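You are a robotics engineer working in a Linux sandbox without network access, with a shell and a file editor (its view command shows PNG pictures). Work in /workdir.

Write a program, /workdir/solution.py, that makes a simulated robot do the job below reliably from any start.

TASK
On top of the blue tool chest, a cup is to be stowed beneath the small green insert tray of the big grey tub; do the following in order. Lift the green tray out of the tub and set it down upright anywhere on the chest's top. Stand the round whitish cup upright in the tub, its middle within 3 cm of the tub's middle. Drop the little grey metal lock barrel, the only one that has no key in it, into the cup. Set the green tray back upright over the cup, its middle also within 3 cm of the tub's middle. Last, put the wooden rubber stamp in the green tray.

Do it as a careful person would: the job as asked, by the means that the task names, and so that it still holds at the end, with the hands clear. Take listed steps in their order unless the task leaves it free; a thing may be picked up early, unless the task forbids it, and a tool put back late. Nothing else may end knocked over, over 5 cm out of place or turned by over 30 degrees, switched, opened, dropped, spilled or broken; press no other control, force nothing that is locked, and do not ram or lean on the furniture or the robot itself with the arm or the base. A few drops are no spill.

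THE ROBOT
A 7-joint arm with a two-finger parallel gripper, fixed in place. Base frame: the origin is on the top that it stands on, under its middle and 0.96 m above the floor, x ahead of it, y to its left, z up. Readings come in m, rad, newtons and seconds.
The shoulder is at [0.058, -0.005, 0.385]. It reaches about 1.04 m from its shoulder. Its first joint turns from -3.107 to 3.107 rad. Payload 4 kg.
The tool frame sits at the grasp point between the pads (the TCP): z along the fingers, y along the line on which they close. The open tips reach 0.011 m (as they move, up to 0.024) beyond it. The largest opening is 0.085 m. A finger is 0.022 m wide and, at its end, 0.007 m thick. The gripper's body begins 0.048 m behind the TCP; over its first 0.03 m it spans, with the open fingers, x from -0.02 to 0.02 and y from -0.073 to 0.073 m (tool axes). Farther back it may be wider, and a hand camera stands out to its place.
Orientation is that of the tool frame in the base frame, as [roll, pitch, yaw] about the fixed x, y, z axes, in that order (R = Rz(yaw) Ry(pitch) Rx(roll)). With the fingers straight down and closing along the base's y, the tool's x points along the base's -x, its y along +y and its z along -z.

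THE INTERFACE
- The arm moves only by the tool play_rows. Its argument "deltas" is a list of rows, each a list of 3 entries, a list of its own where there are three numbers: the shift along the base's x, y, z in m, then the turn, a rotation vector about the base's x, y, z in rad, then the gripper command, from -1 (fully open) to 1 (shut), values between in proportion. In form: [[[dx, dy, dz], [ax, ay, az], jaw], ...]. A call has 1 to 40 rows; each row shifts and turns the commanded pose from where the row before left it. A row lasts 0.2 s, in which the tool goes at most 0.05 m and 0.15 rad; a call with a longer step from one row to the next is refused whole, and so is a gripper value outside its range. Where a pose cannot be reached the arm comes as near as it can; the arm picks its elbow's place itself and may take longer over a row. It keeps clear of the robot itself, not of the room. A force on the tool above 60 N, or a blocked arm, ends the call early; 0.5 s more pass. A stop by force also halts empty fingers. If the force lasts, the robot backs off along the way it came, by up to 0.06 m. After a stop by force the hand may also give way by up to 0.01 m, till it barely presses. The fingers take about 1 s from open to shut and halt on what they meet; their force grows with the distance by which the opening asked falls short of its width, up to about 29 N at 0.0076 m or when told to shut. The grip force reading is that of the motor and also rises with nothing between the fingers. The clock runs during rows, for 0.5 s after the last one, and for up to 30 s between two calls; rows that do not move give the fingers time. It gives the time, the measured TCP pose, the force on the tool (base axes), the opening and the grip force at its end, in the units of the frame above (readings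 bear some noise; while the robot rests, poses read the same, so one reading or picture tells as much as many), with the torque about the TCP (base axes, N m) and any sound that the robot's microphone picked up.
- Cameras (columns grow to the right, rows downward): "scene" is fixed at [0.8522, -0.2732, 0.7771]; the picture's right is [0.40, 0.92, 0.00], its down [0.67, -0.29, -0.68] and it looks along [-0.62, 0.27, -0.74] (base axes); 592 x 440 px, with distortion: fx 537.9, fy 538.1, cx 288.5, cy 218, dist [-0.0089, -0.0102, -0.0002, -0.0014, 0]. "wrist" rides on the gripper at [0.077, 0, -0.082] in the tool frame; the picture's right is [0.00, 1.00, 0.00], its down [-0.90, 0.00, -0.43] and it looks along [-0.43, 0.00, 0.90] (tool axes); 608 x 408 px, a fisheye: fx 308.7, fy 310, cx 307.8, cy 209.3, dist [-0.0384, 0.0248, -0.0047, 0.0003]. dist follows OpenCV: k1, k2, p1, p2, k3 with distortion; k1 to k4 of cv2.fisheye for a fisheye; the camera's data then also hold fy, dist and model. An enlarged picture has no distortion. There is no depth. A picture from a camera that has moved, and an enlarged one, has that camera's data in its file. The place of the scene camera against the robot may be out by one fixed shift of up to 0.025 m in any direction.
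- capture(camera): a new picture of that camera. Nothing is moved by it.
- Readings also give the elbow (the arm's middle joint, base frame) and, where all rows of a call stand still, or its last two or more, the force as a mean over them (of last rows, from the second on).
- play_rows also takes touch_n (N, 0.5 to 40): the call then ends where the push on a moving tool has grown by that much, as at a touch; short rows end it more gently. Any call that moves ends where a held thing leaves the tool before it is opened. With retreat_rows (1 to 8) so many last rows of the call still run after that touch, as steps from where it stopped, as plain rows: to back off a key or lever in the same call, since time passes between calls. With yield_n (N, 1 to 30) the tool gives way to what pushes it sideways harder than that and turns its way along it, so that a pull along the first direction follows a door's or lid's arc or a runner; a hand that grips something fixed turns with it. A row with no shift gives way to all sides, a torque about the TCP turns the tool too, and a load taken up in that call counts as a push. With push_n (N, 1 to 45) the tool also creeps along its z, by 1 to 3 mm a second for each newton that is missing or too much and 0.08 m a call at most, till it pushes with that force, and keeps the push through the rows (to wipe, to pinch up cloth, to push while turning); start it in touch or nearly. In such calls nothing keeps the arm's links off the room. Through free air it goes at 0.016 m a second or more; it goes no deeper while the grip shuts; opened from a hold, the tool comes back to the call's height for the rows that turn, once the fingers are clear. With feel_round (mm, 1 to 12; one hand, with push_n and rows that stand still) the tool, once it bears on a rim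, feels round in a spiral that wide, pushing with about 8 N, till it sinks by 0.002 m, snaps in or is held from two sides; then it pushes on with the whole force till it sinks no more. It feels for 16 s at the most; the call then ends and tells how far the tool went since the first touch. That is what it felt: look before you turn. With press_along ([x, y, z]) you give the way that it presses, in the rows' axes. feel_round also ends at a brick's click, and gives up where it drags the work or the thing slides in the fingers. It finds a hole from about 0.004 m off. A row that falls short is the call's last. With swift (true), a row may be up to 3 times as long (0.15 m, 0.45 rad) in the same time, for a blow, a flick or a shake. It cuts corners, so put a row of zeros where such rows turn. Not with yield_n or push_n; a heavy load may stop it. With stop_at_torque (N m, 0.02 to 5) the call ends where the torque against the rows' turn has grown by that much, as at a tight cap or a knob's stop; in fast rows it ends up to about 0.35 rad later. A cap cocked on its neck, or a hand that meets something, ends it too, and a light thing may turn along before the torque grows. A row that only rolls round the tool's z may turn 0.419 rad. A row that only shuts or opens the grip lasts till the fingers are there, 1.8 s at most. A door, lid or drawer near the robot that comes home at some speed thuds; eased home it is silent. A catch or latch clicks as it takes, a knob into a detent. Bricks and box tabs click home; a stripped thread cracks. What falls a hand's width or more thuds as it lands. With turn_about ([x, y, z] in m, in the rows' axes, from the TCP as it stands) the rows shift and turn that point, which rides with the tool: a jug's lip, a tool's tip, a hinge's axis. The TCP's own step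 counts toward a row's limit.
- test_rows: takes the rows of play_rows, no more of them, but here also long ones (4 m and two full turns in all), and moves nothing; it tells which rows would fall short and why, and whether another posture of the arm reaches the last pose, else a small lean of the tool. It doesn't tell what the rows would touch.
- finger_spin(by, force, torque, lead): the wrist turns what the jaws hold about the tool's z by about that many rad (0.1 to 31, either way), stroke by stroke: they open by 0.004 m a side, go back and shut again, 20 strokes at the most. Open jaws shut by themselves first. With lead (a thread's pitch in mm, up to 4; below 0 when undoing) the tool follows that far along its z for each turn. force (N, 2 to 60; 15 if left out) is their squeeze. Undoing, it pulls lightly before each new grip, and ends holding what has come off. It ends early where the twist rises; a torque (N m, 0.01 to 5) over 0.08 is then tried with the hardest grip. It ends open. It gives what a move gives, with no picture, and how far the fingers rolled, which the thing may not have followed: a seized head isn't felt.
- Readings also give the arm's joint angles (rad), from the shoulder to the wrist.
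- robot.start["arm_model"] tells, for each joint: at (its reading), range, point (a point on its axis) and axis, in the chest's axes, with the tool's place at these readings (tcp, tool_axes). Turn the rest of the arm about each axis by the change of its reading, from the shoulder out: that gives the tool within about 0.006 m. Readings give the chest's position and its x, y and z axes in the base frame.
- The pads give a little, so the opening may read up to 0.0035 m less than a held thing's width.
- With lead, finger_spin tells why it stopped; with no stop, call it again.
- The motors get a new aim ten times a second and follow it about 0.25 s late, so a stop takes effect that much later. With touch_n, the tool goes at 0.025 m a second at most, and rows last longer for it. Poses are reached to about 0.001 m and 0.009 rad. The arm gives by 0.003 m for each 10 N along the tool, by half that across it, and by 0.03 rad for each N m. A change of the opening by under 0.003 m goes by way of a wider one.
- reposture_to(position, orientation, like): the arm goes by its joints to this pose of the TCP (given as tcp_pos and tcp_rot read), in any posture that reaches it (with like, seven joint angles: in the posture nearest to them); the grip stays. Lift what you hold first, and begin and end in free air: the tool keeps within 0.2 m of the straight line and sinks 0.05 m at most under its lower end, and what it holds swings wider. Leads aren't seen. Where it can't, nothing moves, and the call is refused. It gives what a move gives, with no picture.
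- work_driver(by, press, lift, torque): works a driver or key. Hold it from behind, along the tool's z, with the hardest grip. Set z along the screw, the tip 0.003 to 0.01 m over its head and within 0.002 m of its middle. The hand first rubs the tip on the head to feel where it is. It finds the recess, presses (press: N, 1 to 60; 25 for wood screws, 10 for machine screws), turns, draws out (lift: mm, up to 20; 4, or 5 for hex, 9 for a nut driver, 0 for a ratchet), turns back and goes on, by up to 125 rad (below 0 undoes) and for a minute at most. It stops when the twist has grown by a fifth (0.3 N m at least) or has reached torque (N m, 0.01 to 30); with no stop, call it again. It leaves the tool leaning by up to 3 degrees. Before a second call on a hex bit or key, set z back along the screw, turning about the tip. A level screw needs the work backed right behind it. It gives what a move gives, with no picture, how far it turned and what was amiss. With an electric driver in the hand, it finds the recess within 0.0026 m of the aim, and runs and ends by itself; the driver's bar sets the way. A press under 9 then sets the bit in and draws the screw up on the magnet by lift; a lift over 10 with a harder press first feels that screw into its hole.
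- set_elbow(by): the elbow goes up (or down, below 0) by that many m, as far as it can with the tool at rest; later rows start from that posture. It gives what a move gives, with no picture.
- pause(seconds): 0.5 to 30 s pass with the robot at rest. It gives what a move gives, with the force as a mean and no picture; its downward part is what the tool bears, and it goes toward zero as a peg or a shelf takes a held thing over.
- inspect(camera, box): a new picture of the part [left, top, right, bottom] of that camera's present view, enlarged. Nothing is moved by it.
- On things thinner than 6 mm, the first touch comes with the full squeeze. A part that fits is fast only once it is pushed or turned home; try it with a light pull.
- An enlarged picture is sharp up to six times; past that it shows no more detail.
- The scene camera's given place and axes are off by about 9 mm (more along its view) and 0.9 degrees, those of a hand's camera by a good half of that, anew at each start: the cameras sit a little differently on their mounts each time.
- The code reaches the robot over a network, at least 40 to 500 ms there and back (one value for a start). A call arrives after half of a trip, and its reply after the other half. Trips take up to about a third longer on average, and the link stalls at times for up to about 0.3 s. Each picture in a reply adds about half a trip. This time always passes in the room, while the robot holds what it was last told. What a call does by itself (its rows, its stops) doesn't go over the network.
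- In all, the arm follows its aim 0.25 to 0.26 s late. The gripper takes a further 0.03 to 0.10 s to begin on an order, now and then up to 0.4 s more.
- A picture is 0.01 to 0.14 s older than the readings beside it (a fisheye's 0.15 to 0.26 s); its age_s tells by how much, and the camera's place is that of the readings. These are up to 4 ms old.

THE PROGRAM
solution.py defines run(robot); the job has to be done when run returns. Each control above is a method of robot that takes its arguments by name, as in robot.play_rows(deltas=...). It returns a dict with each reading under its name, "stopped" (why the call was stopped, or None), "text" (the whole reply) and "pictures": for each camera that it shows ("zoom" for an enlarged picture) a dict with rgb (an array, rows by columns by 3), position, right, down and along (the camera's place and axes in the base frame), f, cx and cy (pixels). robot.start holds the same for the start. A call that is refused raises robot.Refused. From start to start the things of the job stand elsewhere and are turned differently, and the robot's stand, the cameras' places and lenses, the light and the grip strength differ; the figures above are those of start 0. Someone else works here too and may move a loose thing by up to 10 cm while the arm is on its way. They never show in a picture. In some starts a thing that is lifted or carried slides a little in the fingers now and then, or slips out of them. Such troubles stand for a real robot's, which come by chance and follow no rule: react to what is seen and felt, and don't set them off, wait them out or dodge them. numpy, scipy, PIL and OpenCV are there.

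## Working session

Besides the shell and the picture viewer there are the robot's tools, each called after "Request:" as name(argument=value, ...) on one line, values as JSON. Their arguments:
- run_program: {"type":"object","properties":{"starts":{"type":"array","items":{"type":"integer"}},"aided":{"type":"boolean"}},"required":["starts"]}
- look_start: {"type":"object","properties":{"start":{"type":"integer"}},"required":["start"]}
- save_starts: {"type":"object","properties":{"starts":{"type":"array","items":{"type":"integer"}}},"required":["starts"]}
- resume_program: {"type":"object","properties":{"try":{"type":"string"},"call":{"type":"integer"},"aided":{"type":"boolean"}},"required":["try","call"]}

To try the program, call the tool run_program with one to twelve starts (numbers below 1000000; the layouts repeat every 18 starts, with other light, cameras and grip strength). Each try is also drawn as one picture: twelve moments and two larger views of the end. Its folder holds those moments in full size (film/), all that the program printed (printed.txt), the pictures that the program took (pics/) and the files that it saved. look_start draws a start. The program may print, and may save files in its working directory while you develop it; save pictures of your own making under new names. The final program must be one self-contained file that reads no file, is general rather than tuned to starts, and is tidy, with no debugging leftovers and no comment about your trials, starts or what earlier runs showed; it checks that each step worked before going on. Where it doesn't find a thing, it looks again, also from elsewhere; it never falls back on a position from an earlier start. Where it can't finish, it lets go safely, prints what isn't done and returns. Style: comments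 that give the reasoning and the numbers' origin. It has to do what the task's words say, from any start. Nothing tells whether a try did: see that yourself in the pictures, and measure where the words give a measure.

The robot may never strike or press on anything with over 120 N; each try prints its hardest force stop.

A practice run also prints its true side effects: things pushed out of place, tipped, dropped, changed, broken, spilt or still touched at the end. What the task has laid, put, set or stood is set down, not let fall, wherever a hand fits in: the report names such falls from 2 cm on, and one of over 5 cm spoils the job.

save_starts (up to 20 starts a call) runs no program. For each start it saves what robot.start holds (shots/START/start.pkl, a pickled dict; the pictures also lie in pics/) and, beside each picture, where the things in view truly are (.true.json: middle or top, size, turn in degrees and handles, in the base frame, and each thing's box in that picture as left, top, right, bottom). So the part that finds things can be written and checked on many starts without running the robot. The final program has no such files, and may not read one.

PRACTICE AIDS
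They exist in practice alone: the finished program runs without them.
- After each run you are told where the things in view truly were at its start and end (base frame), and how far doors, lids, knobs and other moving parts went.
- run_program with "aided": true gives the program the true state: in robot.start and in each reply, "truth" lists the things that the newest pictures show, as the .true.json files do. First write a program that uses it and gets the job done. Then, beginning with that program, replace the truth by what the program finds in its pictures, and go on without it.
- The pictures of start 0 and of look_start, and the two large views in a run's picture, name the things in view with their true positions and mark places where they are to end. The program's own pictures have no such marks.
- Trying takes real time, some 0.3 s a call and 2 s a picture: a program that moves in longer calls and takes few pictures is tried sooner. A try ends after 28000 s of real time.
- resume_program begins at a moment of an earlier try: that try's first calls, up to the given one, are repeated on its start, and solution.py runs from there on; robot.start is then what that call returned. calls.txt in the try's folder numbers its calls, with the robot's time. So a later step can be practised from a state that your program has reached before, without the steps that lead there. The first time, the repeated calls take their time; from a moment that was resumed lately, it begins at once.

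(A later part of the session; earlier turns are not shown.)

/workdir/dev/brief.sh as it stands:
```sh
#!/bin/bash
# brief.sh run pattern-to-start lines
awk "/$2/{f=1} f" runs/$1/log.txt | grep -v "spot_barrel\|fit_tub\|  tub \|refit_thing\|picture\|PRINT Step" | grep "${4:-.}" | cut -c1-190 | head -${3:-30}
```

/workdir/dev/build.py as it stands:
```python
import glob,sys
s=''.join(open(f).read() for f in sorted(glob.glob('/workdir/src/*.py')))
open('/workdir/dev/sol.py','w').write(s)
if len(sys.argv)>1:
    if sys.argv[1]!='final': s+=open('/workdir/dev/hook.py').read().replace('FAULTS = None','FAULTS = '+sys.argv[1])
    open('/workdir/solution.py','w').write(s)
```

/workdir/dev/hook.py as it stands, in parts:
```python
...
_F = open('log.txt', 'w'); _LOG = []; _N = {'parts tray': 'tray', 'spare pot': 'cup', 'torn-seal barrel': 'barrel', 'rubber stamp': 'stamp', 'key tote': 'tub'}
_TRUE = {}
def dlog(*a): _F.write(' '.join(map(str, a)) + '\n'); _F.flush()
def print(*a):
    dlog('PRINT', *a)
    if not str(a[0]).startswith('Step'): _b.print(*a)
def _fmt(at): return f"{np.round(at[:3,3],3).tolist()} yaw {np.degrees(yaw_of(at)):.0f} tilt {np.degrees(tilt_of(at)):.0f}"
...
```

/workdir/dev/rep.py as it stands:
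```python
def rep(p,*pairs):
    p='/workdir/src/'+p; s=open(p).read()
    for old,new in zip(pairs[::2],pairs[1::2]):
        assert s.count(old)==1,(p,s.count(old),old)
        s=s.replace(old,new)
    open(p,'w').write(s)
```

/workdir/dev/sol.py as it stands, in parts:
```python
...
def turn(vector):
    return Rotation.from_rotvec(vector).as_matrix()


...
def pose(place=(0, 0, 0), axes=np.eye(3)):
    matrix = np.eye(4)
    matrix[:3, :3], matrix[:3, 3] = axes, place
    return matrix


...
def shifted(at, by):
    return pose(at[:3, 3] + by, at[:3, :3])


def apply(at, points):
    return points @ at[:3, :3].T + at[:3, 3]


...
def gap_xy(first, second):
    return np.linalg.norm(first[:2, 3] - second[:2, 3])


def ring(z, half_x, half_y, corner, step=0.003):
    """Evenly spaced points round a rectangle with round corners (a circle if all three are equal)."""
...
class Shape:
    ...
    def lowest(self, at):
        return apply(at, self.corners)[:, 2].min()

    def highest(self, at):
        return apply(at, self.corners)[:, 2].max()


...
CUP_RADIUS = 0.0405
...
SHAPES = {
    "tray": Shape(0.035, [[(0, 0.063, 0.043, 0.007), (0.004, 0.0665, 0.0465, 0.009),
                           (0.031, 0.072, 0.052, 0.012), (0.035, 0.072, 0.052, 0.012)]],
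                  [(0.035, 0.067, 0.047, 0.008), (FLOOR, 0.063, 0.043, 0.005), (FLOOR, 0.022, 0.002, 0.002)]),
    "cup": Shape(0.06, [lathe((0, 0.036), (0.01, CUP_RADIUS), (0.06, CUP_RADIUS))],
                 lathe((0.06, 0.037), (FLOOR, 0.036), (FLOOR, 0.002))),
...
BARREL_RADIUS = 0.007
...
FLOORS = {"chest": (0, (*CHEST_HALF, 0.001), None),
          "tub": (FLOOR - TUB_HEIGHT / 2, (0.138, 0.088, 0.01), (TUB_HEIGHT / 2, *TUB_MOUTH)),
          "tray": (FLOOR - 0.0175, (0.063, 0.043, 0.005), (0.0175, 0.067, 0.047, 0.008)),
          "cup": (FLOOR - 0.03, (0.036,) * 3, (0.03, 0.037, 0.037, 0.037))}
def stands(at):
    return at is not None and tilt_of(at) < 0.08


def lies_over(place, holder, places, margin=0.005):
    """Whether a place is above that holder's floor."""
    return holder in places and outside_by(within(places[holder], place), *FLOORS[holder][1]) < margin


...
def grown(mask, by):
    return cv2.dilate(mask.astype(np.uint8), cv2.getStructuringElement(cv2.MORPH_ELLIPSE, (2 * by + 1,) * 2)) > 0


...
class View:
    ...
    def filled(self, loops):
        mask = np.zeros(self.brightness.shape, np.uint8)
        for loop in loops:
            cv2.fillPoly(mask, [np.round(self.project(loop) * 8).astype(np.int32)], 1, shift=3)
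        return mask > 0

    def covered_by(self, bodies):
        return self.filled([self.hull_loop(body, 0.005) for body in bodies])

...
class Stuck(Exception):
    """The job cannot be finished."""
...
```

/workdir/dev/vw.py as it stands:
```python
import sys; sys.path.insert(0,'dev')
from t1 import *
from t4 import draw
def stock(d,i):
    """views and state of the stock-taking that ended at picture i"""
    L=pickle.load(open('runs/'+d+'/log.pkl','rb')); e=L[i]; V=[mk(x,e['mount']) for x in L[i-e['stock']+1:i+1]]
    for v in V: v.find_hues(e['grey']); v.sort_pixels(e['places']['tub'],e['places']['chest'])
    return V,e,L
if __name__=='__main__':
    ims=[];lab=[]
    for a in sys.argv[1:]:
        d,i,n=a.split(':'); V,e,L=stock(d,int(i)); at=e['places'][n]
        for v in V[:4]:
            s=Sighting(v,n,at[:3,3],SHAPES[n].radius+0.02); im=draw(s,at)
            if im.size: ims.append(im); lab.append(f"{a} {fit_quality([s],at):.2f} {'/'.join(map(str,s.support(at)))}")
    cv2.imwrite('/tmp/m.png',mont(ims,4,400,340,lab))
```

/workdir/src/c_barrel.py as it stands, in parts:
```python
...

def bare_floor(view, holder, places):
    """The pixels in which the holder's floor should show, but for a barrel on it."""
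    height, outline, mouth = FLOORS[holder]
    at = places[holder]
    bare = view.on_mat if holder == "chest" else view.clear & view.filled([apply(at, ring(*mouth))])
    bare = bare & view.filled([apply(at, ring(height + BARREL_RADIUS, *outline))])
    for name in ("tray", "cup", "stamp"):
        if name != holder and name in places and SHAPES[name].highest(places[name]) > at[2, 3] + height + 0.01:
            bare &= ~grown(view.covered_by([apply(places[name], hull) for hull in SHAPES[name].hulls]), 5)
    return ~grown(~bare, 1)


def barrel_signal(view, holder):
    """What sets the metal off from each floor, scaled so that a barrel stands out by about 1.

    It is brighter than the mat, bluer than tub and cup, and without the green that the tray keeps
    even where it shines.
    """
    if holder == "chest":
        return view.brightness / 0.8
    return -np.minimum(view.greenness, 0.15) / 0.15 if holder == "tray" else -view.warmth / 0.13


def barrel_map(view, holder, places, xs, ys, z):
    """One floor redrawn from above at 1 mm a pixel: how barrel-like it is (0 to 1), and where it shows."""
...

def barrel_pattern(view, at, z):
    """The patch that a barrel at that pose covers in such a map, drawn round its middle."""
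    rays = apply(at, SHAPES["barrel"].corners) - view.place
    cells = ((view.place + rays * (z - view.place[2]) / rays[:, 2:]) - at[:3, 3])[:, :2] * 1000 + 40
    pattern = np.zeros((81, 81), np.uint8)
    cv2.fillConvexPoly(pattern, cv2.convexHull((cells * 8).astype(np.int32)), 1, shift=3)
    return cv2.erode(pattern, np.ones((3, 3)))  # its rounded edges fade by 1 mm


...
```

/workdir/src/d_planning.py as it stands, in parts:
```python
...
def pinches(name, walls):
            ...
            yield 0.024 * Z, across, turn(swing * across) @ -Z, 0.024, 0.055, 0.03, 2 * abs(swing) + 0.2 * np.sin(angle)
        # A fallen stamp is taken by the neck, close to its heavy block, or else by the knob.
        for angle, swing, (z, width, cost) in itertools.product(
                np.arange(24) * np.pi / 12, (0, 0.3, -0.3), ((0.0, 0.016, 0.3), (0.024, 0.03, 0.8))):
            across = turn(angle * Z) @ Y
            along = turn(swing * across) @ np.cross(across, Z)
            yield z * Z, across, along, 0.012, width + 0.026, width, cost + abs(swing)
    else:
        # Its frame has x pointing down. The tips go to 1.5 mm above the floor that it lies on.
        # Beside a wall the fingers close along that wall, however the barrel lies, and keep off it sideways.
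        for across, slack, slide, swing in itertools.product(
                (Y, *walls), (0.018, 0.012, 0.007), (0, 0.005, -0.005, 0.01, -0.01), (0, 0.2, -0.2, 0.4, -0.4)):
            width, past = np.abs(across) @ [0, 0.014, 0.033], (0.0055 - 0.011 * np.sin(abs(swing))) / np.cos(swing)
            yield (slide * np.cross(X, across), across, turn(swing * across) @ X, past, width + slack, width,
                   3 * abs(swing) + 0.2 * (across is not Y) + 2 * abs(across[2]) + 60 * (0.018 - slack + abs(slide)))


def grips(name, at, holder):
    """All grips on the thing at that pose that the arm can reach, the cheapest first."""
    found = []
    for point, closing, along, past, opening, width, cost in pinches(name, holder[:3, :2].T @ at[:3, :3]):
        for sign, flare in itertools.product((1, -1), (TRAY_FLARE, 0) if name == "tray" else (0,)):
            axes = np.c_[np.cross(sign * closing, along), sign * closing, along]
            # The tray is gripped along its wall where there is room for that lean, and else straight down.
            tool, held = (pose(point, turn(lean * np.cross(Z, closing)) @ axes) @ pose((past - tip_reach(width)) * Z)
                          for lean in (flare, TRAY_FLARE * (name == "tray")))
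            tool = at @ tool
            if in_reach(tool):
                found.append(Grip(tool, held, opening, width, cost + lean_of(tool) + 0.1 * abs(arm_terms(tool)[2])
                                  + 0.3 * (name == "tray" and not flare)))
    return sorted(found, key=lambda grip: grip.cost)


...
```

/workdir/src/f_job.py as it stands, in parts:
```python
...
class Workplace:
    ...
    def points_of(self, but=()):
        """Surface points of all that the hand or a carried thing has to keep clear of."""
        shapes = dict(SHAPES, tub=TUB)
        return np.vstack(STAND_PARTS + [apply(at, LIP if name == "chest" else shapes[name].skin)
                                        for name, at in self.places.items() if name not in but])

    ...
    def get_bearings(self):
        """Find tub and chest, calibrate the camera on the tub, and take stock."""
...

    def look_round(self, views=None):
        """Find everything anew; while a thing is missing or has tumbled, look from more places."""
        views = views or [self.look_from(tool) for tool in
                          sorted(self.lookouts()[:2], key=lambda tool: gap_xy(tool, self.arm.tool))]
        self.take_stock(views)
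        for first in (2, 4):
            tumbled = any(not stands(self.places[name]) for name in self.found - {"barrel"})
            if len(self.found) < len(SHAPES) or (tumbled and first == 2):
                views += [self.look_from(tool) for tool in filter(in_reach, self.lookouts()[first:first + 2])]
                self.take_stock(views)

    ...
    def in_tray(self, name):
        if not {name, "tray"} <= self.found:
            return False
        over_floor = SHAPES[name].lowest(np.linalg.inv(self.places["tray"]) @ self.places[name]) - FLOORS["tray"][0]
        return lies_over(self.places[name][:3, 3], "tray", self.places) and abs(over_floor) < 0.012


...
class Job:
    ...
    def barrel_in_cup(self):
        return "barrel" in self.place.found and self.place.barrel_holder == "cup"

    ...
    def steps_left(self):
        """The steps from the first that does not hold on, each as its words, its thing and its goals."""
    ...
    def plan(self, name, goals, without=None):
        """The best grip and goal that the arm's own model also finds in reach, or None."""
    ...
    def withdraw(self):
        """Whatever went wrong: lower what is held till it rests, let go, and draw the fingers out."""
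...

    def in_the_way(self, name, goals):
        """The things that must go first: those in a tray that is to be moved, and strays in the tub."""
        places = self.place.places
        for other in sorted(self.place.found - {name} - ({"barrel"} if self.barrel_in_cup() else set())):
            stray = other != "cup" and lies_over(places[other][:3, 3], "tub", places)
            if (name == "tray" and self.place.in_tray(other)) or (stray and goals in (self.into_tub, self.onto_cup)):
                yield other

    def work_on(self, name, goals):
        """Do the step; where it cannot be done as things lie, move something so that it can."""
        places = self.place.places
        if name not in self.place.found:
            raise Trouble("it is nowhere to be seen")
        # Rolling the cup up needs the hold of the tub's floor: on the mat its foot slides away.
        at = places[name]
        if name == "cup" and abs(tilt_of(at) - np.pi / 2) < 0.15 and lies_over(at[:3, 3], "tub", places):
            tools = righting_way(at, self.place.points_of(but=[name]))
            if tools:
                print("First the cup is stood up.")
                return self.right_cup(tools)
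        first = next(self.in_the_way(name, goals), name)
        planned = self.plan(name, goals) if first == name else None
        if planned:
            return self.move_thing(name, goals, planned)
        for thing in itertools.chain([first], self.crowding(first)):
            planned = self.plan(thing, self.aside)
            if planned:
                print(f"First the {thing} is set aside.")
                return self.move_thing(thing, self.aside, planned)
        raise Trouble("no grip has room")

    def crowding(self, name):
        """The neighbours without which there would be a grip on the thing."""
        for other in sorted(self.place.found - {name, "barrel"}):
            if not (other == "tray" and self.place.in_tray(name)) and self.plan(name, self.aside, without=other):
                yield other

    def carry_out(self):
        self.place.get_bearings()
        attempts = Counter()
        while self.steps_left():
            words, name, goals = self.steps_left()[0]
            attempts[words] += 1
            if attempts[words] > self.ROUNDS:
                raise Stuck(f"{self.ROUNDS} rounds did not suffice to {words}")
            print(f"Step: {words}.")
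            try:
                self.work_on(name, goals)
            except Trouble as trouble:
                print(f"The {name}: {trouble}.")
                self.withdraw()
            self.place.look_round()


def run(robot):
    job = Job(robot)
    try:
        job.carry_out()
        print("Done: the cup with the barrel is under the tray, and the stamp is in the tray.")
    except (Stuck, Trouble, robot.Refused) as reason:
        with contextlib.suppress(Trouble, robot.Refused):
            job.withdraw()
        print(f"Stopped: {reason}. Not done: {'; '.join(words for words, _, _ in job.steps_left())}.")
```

View /tmp/m.png

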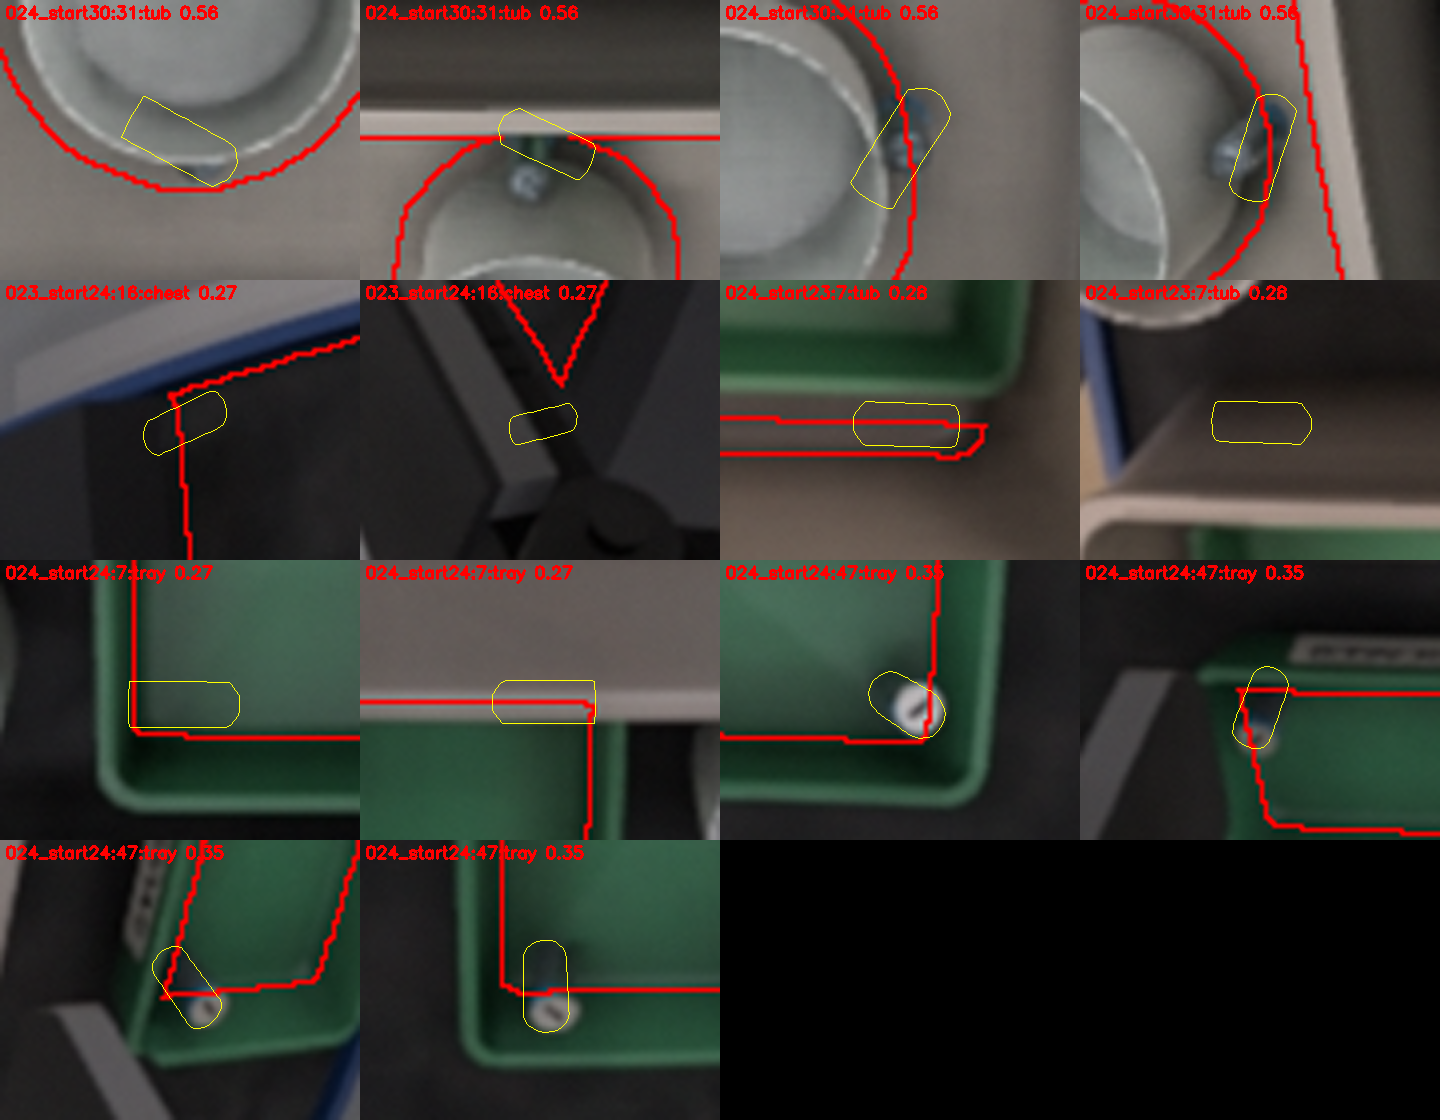

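```bash
cd /workdir && python3 - <<'E'
import sys; sys.path.insert(0,'/workdir/dev')
from rep import rep
s=open('src/c_barrel.py').read()
rep('c_barrel.py',s[s.index("def bare_floor"):s.index("def barrel_signal")],
'''def standing_over(holder, places):
    """The convex parts of the other things that rise above the holder's floor."""
    floor = places[holder][2, 3] + FLOORS[holder][0]
    return [apply(places[name], hull) for name in places.keys() & {"tray", "cup", "stamp"} - {holder}
            if SHAPES[name].highest(places[name]) > floor + 0.01 for hull in SHAPES[name].hulls]


def bare_floor(view, holder, places):
    """The pixels in which the holder's floor should show, but for a barrel on it."""
    height, outline, mouth = FLOORS[holder]
    at = places[holder]
    bare = view.on_mat if holder == "chest" else view.clear & view.filled([apply(at, ring(*mouth))])
    bare = bare & view.filled([apply(at, ring(height + BARREL_RADIUS, *outline))])
    return ~grown(~bare, 1) & ~grown(view.covered_by(standing_over(holder, places)), 6)


''',
s[s.index("def barrel_pattern"):],
'''def patch(points, origin, shape):
    """The convex patch round those points, in a map of 1 mm a pixel that begins at the origin."""
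    cells = cv2.convexHull(((points[:, :2] - origin) * 8000).astype(np.int32))
    return cv2.fillConvexPoly(np.zeros(shape, np.float32), cells, 1, shift=3)


def spot_barrel(views, holder, places, attitudes):
    """The pose on one floor at which a barrel best explains all the views, and a score from 0 to 1.

    The score is the overlap of its outline and the barrel-like pixels, as a share of both together. In
    one view a standing barrel looks like one that lies pointing away; a second view tells them apart.
    """
    height, outline, _ = FLOORS[holder]
    rim = apply(places[holder], ring(height + BARREL_RADIUS, *outline))
    origin, z = rim.min(axis=0)[:2] - 0.06, rim[0, 2]
    xs, ys = (np.arange(start, end + 0.061, 0.001) for start, end in zip(origin, rim.max(axis=0)))
    maps = [barrel_map(view, holder, places, xs, ys, z) for view in views]
    size = maps[0].shape[:2]
    # Walls and things leave no room for it, less 3 mm for the error of seeing them.
    solid = 1 - patch(rim, origin, size) + sum(patch(part[part[:, 2] < z + 0.02], origin, size) for part in
                                               standing_over(holder, places) if abs(part[:, 2].min() - z) < 0.012)
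    solid = cv2.erode(solid, np.ones((7, 7)))
    peaks = [cv2.minMaxLoc(cv2.GaussianBlur(layers[..., 0], (0, 0), 5))[1::2] for layers in maps]
    best = (None, 0.0)
    for (column, row), axes in itertools.product([cell for peak, cell in peaks if peak > 0.2], attitudes):
        at = pose([xs[column], ys[row], z - BARREL_RADIUS - SHAPES["barrel"].lowest(pose(axes=axes))], axes)
        body, window = apply(at, SHAPES["barrel"].corners), np.s_[row - 55:row + 56, column - 55:column + 56]

        def summed(image, points, margin):
            """The image's sum under the patch, widened by a margin, for each shift of up to 15 mm."""
            pattern = patch(points, at[:2, 3] - 0.04, (81, 81))
            pattern = grown(pattern, margin) if margin > 0 else ~grown(1 - pattern, -margin)
            return cv2.matchTemplate(image[window], pattern.astype(np.float32), cv2.TM_CCORR)

        # The 200 mm² (half a barrel) keep a sliver from scoring high; its rounded edges fade by 1 mm.
        both, either = 0, 200 + 10 * summed(solid, body, -1)
        for view, layers in zip(views, maps):
            image = view.place + (body - view.place) * (z - view.place[2]) / (body - view.place)[:, 2:]
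            covered = summed(layers[..., 0], image, -1)
            both += covered
            either += summed(layers[..., 1], image, -1) + summed(layers[..., 0], image, 9) - covered
        _, score, _, cell = cv2.minMaxLoc(both / either * (0.9 if stands(at) else 1))  # it seldom lands on end
        if score > best[1]:
            best = shifted(at, np.r_[np.array(cell) - 15, 0] / 1000), score
    return best
''')
E
python3 dev/build.py; OMP_NUM_THREADS=1 timeout 575 python3 dev/breg.py 023 024 010 011
```

```text
023_start23:43 2 chest q 0.00 None up False False
023_start24:32 2 chest q 0.19 [-223, 345, -3] up False False
024_start24:28 2 chest q 0.19 [-282, 257, -3] up False False
024_start24:38 2 chest q 0.15 [-309, 255, -13] up True False
024_start24:40 4 tray q 0.52 [-1, 2, 5] up True True
024_start24:41 5 tray q 0.52 [-1, 2, 5] up True True
024_start24:45 2 chest q 0.19 [-194, 320, -13] up True False
024_start24:47 4 tray q 0.32 [-3, 1, 1] up True True
024_start24:68 5 tray q 0.38 [-4, 1, 6] up True True
024_start30:23 2 tub q 0.00 None up True False
024_start30:25 4 tub q 0.46 [-6, -1, -9] up True False
024_start30:29 2 tub q 0.00 None up True False
024_start30:31 4 tub q 0.47 [-6, -1, -9] up True False
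chest 108 med 0.66 [(0.0, '023_start23:43'), (0.15, '024_start24:38'), (0.19, '023_start24:32')]
cup 18 med 0.51 [(0.45, '010_start7:15'), (0.45, '010_start8:15'), (0.47, '010_start2:17')]
false chest 55 med 0.0 [(0.22, '010_start11:15'), (0.21, '023_start24:16'), (0.2, '024_start24:20')]
false cup 134 med 0.0 [(0.0, '024_start30:7'), (0.0, '024_start30:31'), (0.0, '024_start30:3')]
false tray 130 med 0.0 [(0.24, '024_start24:7'), (0.24, '024_start24:16'), (0.23, '024_start24:11')]
false tub 154 med 0.0 [(0.23, '024_start23:7'), (0.17, '011_start15:13'), (0.15, '011_start20:7')]
tray 28 med 0.52 [(0.32, '024_start24:47'), (0.38, '023_start23:27'), (0.38, '023_start24:43')]
tub 9 med 0.47 [(0.0, '024_start30:23'), (0.0, '024_start30:29'), (0.44, '024_start30:19')]
0.7838873556055175 s each
```

```bash
cd /workdir && python3 - <<'E'
import sys; sys.path.insert(0,'/workdir/dev')
from rep import rep
s=open('src/d_planning.py').read()
old=s[s.index("        # Its frame has x pointing down."):s.index("\n\ndef grips(name")]
rep('d_planning.py',old,
'''        # Beside a wall the fingers close along that wall, however the barrel lies, and slide or swing off it.
        # The pads' lowest corner goes to 1.5 mm above the floor (8 mm if it stands), under the point that is aimed at.
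        down = np.cross(walls[1], walls[0])
        depth, square = (0.0085, [[1, 1], [1, -1]] @ walls / np.sqrt(2)) if abs(down[2]) > 0.5 else (0.0055, [Y])
        for across, slack, slide, swing in itertools.product(
                (*square, *walls), (0.018, 0.012, 0.007), (0, 0.5, -0.5, 1, -1), np.arange(-4, 5) * 0.2):
            width = 0.014 * np.hypot(*across[:2]) + 0.033 * abs(across[2])
            offset = slide * (0.003 + 0.007 * abs(np.cross(down, across)[2])) + 0.012 * swing
            yield (offset * np.cross(across, down), across, turn(swing * across) @ down,
                   (depth - 0.011 * np.sin(abs(swing))) / np.cos(swing), width + slack, width,
                   3 * abs(swing) + 8 * abs(across[2]) ** 0.5 / 2 + 60 * (0.018 - slack) + 0.6 * abs(slide))
''')
rep('d_planning.py','8 * abs(across[2]) ** 0.5 / 2','4 * np.sqrt(abs(across[2]))')
s=open('src/f_job.py').read()
rep('f_job.py',
'''        for thing in itertools.chain([first], self.crowding(first)):
''','''        for thing in itertools.chain([first], self.crowding(first)):
''',
s[s.index("    def in_the_way"):s.index("    def work_on")],
'''    def first_to_move(self, name, goals):
        """The thing itself, unless another lies in the tray that is to be moved, or strays in the tub."""
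        places, found = self.place.places, self.place.found
        for other in sorted(found - {name} - ({"barrel"} if self.barrel_in_cup() else set())):
            stray = other != "cup" and lies_over(places[other][:3, 3], "tub", places)
            if (name == "tray" and self.place.in_tray(other)) or (stray and goals in (self.into_tub, self.onto_cup)):
                name = other
                break
        # Against the cup's outside, the barrel is half hidden and out of the fingers' reach.
        if name == "barrel" and "cup" in found and gap_xy(places["barrel"], places["cup"]) < CUP_RADIUS + 0.02:
            return "cup"
        return name

''',
'''        first = next(self.in_the_way(name, goals), name)
        planned = self.plan(name, goals) if first == name else None
''','''        first = self.first_to_move(name, goals)
        planned = self.plan(name, goals) if first == name else None
''')
E
python3 dev/build.py; cat > dev/p4.py <<'E'
import sys; sys.path.insert(0,'dev')
from vw import *
L=pickle.load(open('runs/023_start24/log.pkl','rb')); e=[x for x in L if 'stock' in x][3]
class R: start=e['last']
j=Job(R); j.arm.can_follow=lambda t:True; P=j.place.places=dict(e['places']); j.place.found=set(e['found'])
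rng=np.random.default_rng(0)
for holder in sys.argv[1:]:
  res=[]; t0=time.time()
  while len(res)<30:
    h,(hx,hy,c),_=FLOORS[holder]; up=rng.random()<0.15
    p=apply(P[holder],np.array([rng.uniform(-hx,hx),rng.uniform(-hy,hy),h+(0.0165 if up else 0.007)]))
    at=pose(p) if up else pose(p,turn(rng.uniform(0,6.3)*Z)@turn(np.pi/2*Y)); sk=apply(at,SHAPES['barrel'].skin)
    o=j.place.points_of(but=['barrel']); o=o[o[:,2]>sk[:,2].min()+0.004]
    d=cKDTree(o).query(sk)[0].min()
    if not 0.002<d<0.02 or p[0]<0.24: continue
    if holder!='tub' and lies_over(p,'tub',P,0.01) or any(lies_over(p,n,P,0.01) for n in ('cup','tray') if n!=holder): continue
    P['barrel']=at
    if j.first_to_move('barrel',j.into_cup)=='cup': res.append('movecup'); continue
    r=j.plan('barrel',j.into_cup); k='cup'
    if not r: r=j.plan('barrel',j.aside); k='aside' if r else 'none'
    if r: k+='_side' if r[0].width<0.018 else '_askew'
    elif next(j.crowding('barrel'),None): r=k='crowd'
    res.append(k)
    if not r: 
        l=np.linalg.inv(P[holder])@at; print('  ',holder,np.round(l[:2,3],3),'up' if up else int(np.degrees(np.arctan2(l[1,2],l[0,2]))),'d %.3f'%d)
  print(holder,Counter(res),'%.1fs each'%((time.time()-t0)/30),flush=True)
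E
export OMP_NUM_THREADS=1; (timeout 570 python3 dev/p4.py tray chest > /tmp/a.txt 2>&1 &  timeout 570 python3 dev/p4.py tub; wait; cat /tmp/a.txt)
```

```text
   tub [0.12  0.056] 0 d 0.002
   tub [-0.115  0.059] -75 d 0.013
   tub [-0.076 -0.066] 104 d 0.006
   tub [ 0.101 -0.078] up d 0.004
   tub [-0.088  0.067] -66 d 0.005
   tub [0.114 0.047] -29 d 0.007
   tub [-0.118 -0.076] up d 0.006
   tub [ 0.08  -0.072] -151 d 0.003
   tub [ 0.097 -0.064] -105 d 0.007
tub Counter({'none': 9, 'aside_askew': 6, 'cup_side': 5, 'movecup': 4, 'cup_askew': 3, 'crowd': 3}) 2.6s each
   tray [-0.046  0.019] -78 d 0.008
   tray [ 0.044 -0.031] -14 d 0.002
tray Counter({'cup_side': 22, 'aside_askew': 6, 'none': 2}) 1.4s each
   chest [ 0.209 -0.067] up d 0.013
   chest [0.014 0.177] -106 d 0.003
   chest [ 0.202 -0.073] up d 0.007
   chest [0.102 0.204] up d 0.004
chest Counter({'cup_side': 11, 'crowd': 9, 'aside_askew': 6, 'none': 4}) 3.3s each
```

```bash
cd /workdir && python3 - <<'E'
import sys; sys.path.insert(0,'/workdir/dev')
from rep import rep
s=open('src/f_job.py').read()
rep('f_job.py',s[s.index("    def carry_out"):s.index("def run(robot)")],
'''    def carry_out(self):
        self.place.get_bearings()
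        rounds = Counter()
        while self.steps_left():
            words, name, goals = self.steps_left()[0]
            rounds[words] += 1
            if rounds[words] > self.ROUNDS:
                raise Stuck(f"{self.ROUNDS} rounds did not suffice to {words}")
            print(f"Step: {words}.")
            try:
                self.work_on(name, goals)
                self.place.look_round()
            except Trouble as trouble:
                print(f"That did not work: {trouble}.")
                self.withdraw()
                self.place.look_round(closely=True)


''',
'''    def look_round(self, views=None):
        """Find everything anew; while a thing is missing or has tumbled, look from more places."""
''','''    def look_round(self, views=None, closely=False):
        """Find everything anew; after trouble, or while a thing is missing or has fallen, look from more places."""
''',
'''            tumbled = any(not stands(self.places[name]) for name in self.found - {"barrel"})
            if len(self.found) < len(SHAPES) or (tumbled and first == 2):
''','''            fallen = any(not stands(self.places[name]) for name in self.found - {"barrel"})
            if len(self.found) < len(SHAPES) or (first == 2 and (closely or fallen or self.barrel_holder == "tub")):
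''')
s=open('dev/hook.py').read()
s=s.replace("if not str(a[0]).startswith('Step'): _b.print(*a)","if not str(a[0]).startswith('Step') and a[0] != _LAST[0]: _b.print(*a); _LAST[0] = a[0]").replace("_TRUE = {}","_TRUE = {}; _LAST = ['']")
open('dev/hook.py','w').write(s)
E
python3 dev/build.py "dict(slip=['barrel'],n=2,move=0,seed=1)"
```

```text
(no output)
```

Request:
run_program(starts=[23,24,27,29,30,31], aided=true)

```text
start 23: the program ran to its end; ended at 437 s after 166 calls; force stops 0; side effects: none; picture: runs/025_start23/film.png
truly, at the start (base frame, m): parts tray middle [0.395, 0.06, 0.022], turned 180.0 degrees; tool chest top top [0.23, -0.04, 0.0], turned 180.0 degrees; spare pot middle [0.52, -0.118, 0.03], turned -10.0 degrees; key tote top [0.395, 0.06, 0.004], turned -90.0 degrees; torn-seal barrel middle [0.267, -0.221, 0.006], turned 177.0 degrees; rubber stamp middle [0.522, -0.198, 0.039], turned 8.0 degrees; key tote middle [0.395, 0.06, 0.05], turned -90.0 degrees
truly, at the end (base frame, m): parts tray middle [0.391, -0.149, 0.018], turned 91.0 degrees; tool chest top top [0.23, -0.04, 0.0], turned 180.0 degrees; spare pot middle [0.395, 0.058, 0.034], turned 10.0 degrees; key tote top [0.395, 0.06, 0.004], turned -90.0 degrees; torn-seal barrel middle [0.543, -0.08, 0.006], turned -162.0 degrees; rubber stamp middle [0.522, -0.198, 0.039], turned 8.0 degrees; key tote middle [0.395, 0.06, 0.05], turned -90.0 degrees
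truly, parts that move: top tool chest drawer slides from 0 (shut) to 375 (open) mm: 0 at the start, 0 to 0 on the way, 0 at the end; second tool chest drawer slides from 0 (shut) to 375 (open) mm: 0 at the start, 0 to 0 on the way, 0 at the end; third tool chest drawer slides from 0 (shut) to 375 (open) mm: 0 at the start, 0 to 0 on the way, 0 at the end; grease pump slides from 0 (shut) to 22 (open) mm: -0 at the start, -0 to -0 on the way, -0 at the end
That did not work: it has been moved.
That did not work: it slipped from the fingers.
That did not work: no grip has room.
Stopped: 10 rounds did not suffice to drop the barrel into the cup. Not done: drop the barrel into the cup; set the tray over the cup; put the stamp in the tray.

start 24: the program ran to its end; ended at 529 s after 193 calls; force stops 0; side effects: none; picture: runs/025_start24/film.png
truly, at the start (base frame, m): parts tray middle [0.395, 0.11, 0.022], turned 180.0 degrees; tool chest top top [0.23, 0.01, 0.0], turned 180.0 degrees; spare pot middle [0.48, -0.06, 0.03], turned 180.0 degrees; key tote top [0.395, 0.11, 0.004], turned -90.0 degrees; torn-seal barrel middle [0.267, -0.171, 0.006], turned 177.0 degrees; rubber stamp middle [0.465, -0.174, 0.039], turned 128.0 degrees; key tote middle [0.395, 0.11, 0.05], turned -90.0 degrees
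truly, at the end (base frame, m): parts tray middle [0.359, -0.09, 0.018], turned -90.0 degrees; tool chest top top [0.23, 0.01, 0.0], turned 180.0 degrees; spare pot middle [0.395, 0.106, 0.034], turned -117.0 degrees; key tote top [0.395, 0.11, 0.004], turned -90.0 degrees; torn-seal barrel middle [0.267, -0.171, 0.006], turned 177.0 degrees; rubber stamp middle [0.465, -0.174, 0.039], turned 128.0 degrees; key tote middle [0.395, 0.11, 0.05], turned -90.0 degrees
truly, parts that move: top tool chest drawer slides from 0 (shut) to 375 (open) mm: 0 at the start, 0 to 0 on the way, 0 at the end; grease pump slides from 0 (shut) to 22 (open) mm: -0 at the start, -0 to -0 on the way, -0 at the end
That did not work: it is no longer where it was seen.
That did not work: it has been moved.
Stopped: 10 rounds did not suffice to drop the barrel into the cup. Not done: drop the barrel into the cup; set the tray over the cup; put the stamp in the tray.

start 27: the program ran to its end; ended at 511 s after 188 calls; force stops 0; side effects: none; picture: runs/025_start27/film.png
truly, at the start (base frame, m): parts tray middle [0.395, 0.06, 0.022], turned 180.0 degrees; tool chest top top [0.23, -0.04, 0.0], turned 180.0 degrees; spare pot middle [0.48, -0.11, 0.03], turned 180.0 degrees; key tote top [0.395, 0.06, 0.004], turned -90.0 degrees; torn-seal barrel middle [0.267, -0.221, 0.006], turned 177.0 degrees; rubber stamp middle [0.476, -0.198, 0.039], turned 102.0 degrees
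truly, at the end (base frame, m): parts tray middle [0.393, 0.062, 0.082], turned -180.0 degrees; tool chest top top [0.23, -0.04, 0.0], turned 180.0 degrees; spare pot middle [0.394, 0.061, 0.034], turned -69.0 degrees; rubber stamp middle [0.395, 0.063, 0.107], turned 149.0 degrees; key tote middle [0.395, 0.06, 0.05], turned -90.0 degrees; top tool chest drawer middle [0.23, 0.059, -0.088], slid to 0.0 (shut 0.0, open 0.375)
truly, parts that move: top tool chest drawer slides from 0 (shut) to 375 (open) mm: 0 at the start, 0 to 0 on the way, 0 at the end; second tool chest drawer slides from 0 (shut) to 375 (open) mm: 0 at the start, 0 to 0 on the way, 0 at the end; grease pump slides from 0 (shut) to 22 (open) mm: -0 at the start, -0 to -0 on the way, -0 at the end
That did not work: it is no longer where it was seen.
That did not work: it slipped from the fingers.
First the cup is set aside.
First the barrel is set aside.
Done: the cup with the barrel is under the tray, and the stamp is in the tray.

start 29: the program ran to its end; ended at 410 s after 139 calls; force stops 0; side effects: none; picture: runs/025_start29/film.png
truly, at the start (base frame, m): parts tray middle [0.395, 0.11, 0.022], turned 180.0 degrees; tool chest top top [0.23, 0.01, 0.0], turned 180.0 degrees; spare pot middle [0.507, -0.058, 0.03], turned 32.0 degrees; key tote top [0.395, 0.11, 0.004], turned -90.0 degrees; torn-seal barrel middle [0.267, -0.171, 0.006], turned 177.0 degrees; rubber stamp middle [0.481, -0.17, 0.039], turned 57.0 degrees
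truly, at the end (base frame, m): parts tray middle [0.394, 0.112, 0.082], turned 180.0 degrees; tool chest top top [0.23, 0.01, 0.0], turned 180.0 degrees; spare pot middle [0.394, 0.109, 0.034], turned 99.0 degrees; rubber stamp middle [0.394, 0.112, 0.107], turned 91.0 degrees; key tote middle [0.395, 0.11, 0.05], turned -90.0 degrees
truly, parts that move: top tool chest drawer slides from 0 (shut) to 375 (open) mm: 0 at the start, 0 to 0 on the way, 0 at the end; grease pump slides from 0 (shut) to 22 (open) mm: -0 at the start, -0 to -0 on the way, -0 at the end
That did not work: it slipped from the fingers.
First the barrel is set aside.
That did not work: it slipped from the fingers.
First the barrel is set aside.
Done: the cup with the barrel is under the tray, and the stamp is in the tray.

start 30: the program ran to its end; ended at 533 s after 183 calls; force stops 0; side effects: none; picture: runs/025_start30/film.png
truly, at the start (base frame, m): parts tray middle [0.395, 0.06, 0.022], turned 180.0 degrees; tool chest top top [0.23, -0.04, 0.0], turned 180.0 degrees; spare pot middle [0.52, -0.124, 0.03], turned 95.0 degrees; key tote top [0.395, 0.06, 0.004], turned -90.0 degrees; torn-seal barrel middle [0.267, -0.221, 0.006], turned 177.0 degrees; rubber stamp middle [0.428, -0.229, 0.039], turned -4.0 degrees; key tote middle [0.395, 0.06, 0.05], turned -90.0 degrees
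truly, at the end (base frame, m): parts tray middle [0.321, -0.131, 0.018], turned -180.0 degrees; tool chest top top [0.23, -0.04, 0.0], turned 180.0 degrees; spare pot middle [0.391, 0.056, 0.034], turned 172.0 degrees; key tote top [0.395, 0.06, 0.004], turned -90.0 degrees; torn-seal barrel middle [0.416, 0.068, 0.024], turned -117.0 degrees; rubber stamp middle [0.428, -0.229, 0.039], turned -4.0 degrees; key tote middle [0.395, 0.06, 0.05], turned -90.0 degrees; top tool chest drawer middle [0.23, 0.059, -0.088], slid to 0.0 (shut 0.0, open 0.375)
truly, parts that move: top tool chest drawer slides from 0 (shut) to 375 (open) mm: 0 at the start, 0 to 0 on the way, 0 at the end; second tool chest drawer slides from 0 (shut) to 375 (open) mm: 0 at the start, 0 to 0 on the way, 0 at the end; third tool chest drawer slides from 0 (shut) to 375 (open) mm: 0 at the start, 0 to 0 on the way, 0 at the end; grease pump slides from 0 (shut) to 22 (open) mm: -0 at the start, -0 to -0 on the way, -0 at the end
That did not work: it slipped from the fingers.
That did not work: it is nowhere to be seen.
Stopped: 10 rounds did not suffice to drop the barrel into the cup. Not done: drop the barrel into the cup; set the tray over the cup; put the stamp in the tray.

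start 31: the program ran to its end; ended at 435 s after 169 calls; force stops 0; side effects: none; picture: runs/025_start31/film.png
truly, at the start (base frame, m): parts tray middle [0.395, 0.06, 0.022], turned 180.0 degrees; tool chest top top [0.23, -0.04, 0.0], turned 180.0 degrees; spare pot middle [0.5, -0.108, 0.03], turned 117.0 degrees; key tote top [0.395, 0.06, 0.004], turned -90.0 degrees; torn-seal barrel middle [0.267, -0.221, 0.006], turned 177.0 degrees; rubber stamp middle [0.42, -0.239, 0.039], turned 0.0 degrees
truly, at the end (base frame, m): parts tray middle [0.395, 0.059, 0.082], turned -180.0 degrees; tool chest top top [0.23, -0.04, 0.0], turned 180.0 degrees; spare pot middle [0.395, 0.059, 0.034], turned 171.0 degrees; rubber stamp middle [0.395, 0.057, 0.107], turned 30.0 degrees; key tote middle [0.395, 0.059, 0.05], turned -90.0 degrees; top tool chest drawer middle [0.23, 0.059, -0.088], slid to 0.0 (shut 0.0, open 0.375)
truly, parts that move: top tool chest drawer slides from 0 (shut) to 375 (open) mm: 0 at the start, 0 to 0 on the way, 0 at the end; grease pump slides from 0 (shut) to 22 (open) mm: -0 at the start, -0 to -0 on the way, -0 at the end
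That did not work: it is no longer where it was seen.
That did not work: it slipped from the fingers.
First the barrel is set aside.
Done: the cup with the barrel is under the tray, and the stamp is in the tray.
```

```bash
cd /workdir && for r in 23 24 27 29 30 31; do echo == $r; grep -B2 "CHECK barrel\|no longer" runs/025_start$r/log.txt | grep -A2 picture | grep -v "^--" | paste - - - | grep spot_ | sed 's/  */ /g' | cut -c1-150 | head -5; done; dev/brief.sh 025_start30 INJECT 12 "INJECT\|STOCK\|PRINT\|  barrel"; grep -n "picture\|STOCK" runs/025_start30/log.txt | tail -4
```

```text
== 23
 [44] picture 13	 spot_barrel chest q 0.57	CHECK barrel moved 3.6 [0.268, -0.222, 0.007] yaw 174 tilt 90 ERR [1, -1, 1] true tilt 88
 [46] picture 14	 spot_barrel chest q 0.53	CHECK barrel moved 6.9 [0.265, -0.222, 0.007] yaw 0 tilt 90 ERR [-2, -1, 1] true tilt 88
 [58] picture 19	 spot_barrel chest q 0.57	CHECK barrel moved 7.8 [0.265, -0.222, 0.007] yaw 0 tilt 90 ERR [-2, -1, 1] true tilt 88
 [61] picture 20	 spot_barrel chest q 0.58	CHECK barrel moved 0.0 [0.265, -0.222, 0.007] yaw 0 tilt 90 ERR [-2, -1, 1] true tilt 88
 [63] picture 21	 spot_barrel chest q 0.54	CHECK barrel moved 6.2 [0.267, -0.222, 0.007] yaw 174 tilt 90 ERR [0, -1, 1] true tilt 88
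== 24
 [55] picture 18	 spot_barrel chest q 0.58	CHECK barrel moved 1.0 [0.267, -0.172, 0.007] yaw 174 tilt 90 ERR [0, -1, 1] true tilt 88
 [57] picture 19	 spot_barrel chest q 0.53	CHECK barrel moved 6.9 [0.264, -0.172, 0.007] yaw 0 tilt 90 ERR [-3, -1, 1] true tilt 88
 [69] picture 24	 spot_barrel chest q 0.57	CHECK barrel moved 2.2 [0.266, -0.171, 0.007] yaw 174 tilt 90 ERR [-1, 0, 1] true tilt 88
 [71] picture 25	 spot_barrel chest q 0.52	CHECK barrel moved 7.2 [0.264, -0.172, 0.007] yaw 0 tilt 90 ERR [-3, -1, 1] true tilt 88
 [83] picture 30	 spot_barrel chest q 0.58	CHECK barrel moved 2.0 [0.266, -0.172, 0.007] yaw 174 tilt 90 ERR [-1, -1, 1] true tilt 88
== 27
 [56] picture 18	 spot_barrel chest q 0.61	CHECK barrel moved 6.3 [0.265, -0.22, 0.007] yaw 0 tilt 90 ERR [-2, 1, 1] true tilt 88
 [59] picture 19	 spot_barrel chest q 0.60	CHECK barrel moved 0.0 [0.265, -0.22, 0.007] yaw 0 tilt 90 ERR [-2, 1, 1] true tilt 88
 [61] picture 20	 spot_barrel chest q 0.57	CHECK barrel moved 1.4 [0.264, -0.221, 0.007] yaw 0 tilt 90 ERR [-3, 0, 1] true tilt 88
 [78] picture 25	 spot_barrel chest q 0.61	CHECK barrel moved 1.9 [0.398, -0.191, 0.007] yaw 6 tilt 90 ERR [-4, 1, 1] true tilt 88
 [80] picture 26	 spot_barrel chest q 0.64	CHECK barrel moved 2.9 [0.397, -0.192, 0.007] yaw 12 tilt 90 ERR [-5, 0, 1] true tilt 88
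== 29
 [41] picture 12	 spot_barrel chest q 0.58	CHECK barrel moved 7.5 [0.263, -0.172, 0.007] yaw 0 tilt 90 ERR [-4, -1, 1] true tilt 88
 [44] picture 13	 spot_barrel chest q 0.59	CHECK barrel moved 1.0 [0.264, -0.172, 0.007] yaw 0 tilt 90 ERR [-3, -1, 1] true tilt 88
 [46] picture 14	 spot_barrel chest q 0.56	CHECK barrel moved 1.0 [0.263, -0.172, 0.007] yaw 0 tilt 90 ERR [-4, -1, 1] true tilt 88
CHECK barrel moved 0.0 [0.32, -0.117, 0.011] yaw 162 tilt 90 ERR [1, -2, 1] true tilt 88	 [97] picture 29	 spot_barrel chest q 0.62
CHECK barrel moved 2.2 [0.448, -0.088, 0.007] yaw 0 tilt 90 ERR [-3, -1, 1] true tilt 88	 [99] picture 30	 spot_barrel chest q 0.60
== 30
 [42] picture 12	 spot_barrel chest q 0.58	CHECK barrel moved 6.1 [0.264, -0.221, 0.007] yaw 0 tilt 90 ERR [-3, 0, 1] true tilt 88
 [45] picture 13	 spot_barrel chest q 0.59	CHECK barrel moved 1.0 [0.264, -0.222, 0.007] yaw 0 tilt 90 ERR [-3, -1, 1] true tilt 88
 [47] picture 14	 spot_barrel chest q 0.57	CHECK barrel moved 0.0 [0.264, -0.222, 0.007] yaw 0 tilt 90 ERR [-3, -1, 1] true tilt 88
== 31
 [56] picture 18	 spot_barrel chest q 0.59	CHECK barrel moved 6.7 [0.266, -0.22, 0.007] yaw 0 tilt 90 ERR [-1, 1, 1] true tilt 88
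 [59] picture 19	 spot_barrel chest q 0.59	CHECK barrel moved 0.0 [0.266, -0.22, 0.007] yaw 0 tilt 90 ERR [-1, 1, 1] true tilt 88
 [61] picture 20	 spot_barrel chest q 0.57	CHECK barrel moved 1.0 [0.266, -0.221, 0.007] yaw 0 tilt 90 ERR [-1, 0, 1] true tilt 88
 [78] picture 25	 spot_barrel tray q 0.47	CHECK barrel moved 1.4 [0.339, -0.146, 0.011] yaw 0 tilt 90 ERR [4, 1, 1] true tilt 88
 spot_barrel tub q 0.58	CHECK barrel moved 2.2 [0.356, 0.002, 0.011] yaw 84 tilt 90 ERR [0, -1, 1] true tilt 88	 [99] picture 32
INJECT slip barrel [0.3934, 0.024, 0.1239]
PRINT That did not work: it slipped from the fingers.
STOCK 2 views 0.5s found ['cup', 'stamp', 'tray'] chest
      barrel [0.264, -0.222, 0.007] yaw 0 tilt 90  ERR [-152, -290, -17] true tilt 0
STOCK 4 views 0.9s found ['cup', 'stamp', 'tray'] chest
      barrel [0.264, -0.222, 0.007] yaw 0 tilt 90  ERR [-152, -290, -17] true tilt 0
STOCK 6 views 1.7s found ['cup', 'stamp', 'tray'] chest
      barrel [0.264, -0.222, 0.007] yaw 0 tilt 90  ERR [-152, -290, -17] true tilt 0
PRINT That did not work: it is nowhere to be seen.
STOCK 2 views 0.5s found ['cup', 'stamp', 'tray'] chest
      barrel [0.264, -0.222, 0.007] yaw 0 tilt 90  ERR [-152, -290, -17] true tilt 0
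STOCK 4 views 0.9s found ['cup', 'stamp', 'tray'] chest
568:STOCK 4 views 0.7s found ['cup', 'stamp', 'tray'] chest
575:  [180] picture 73
577:  [182] picture 74
583:STOCK 6 views 1.4s found ['cup', 'stamp', 'tray'] chest
```

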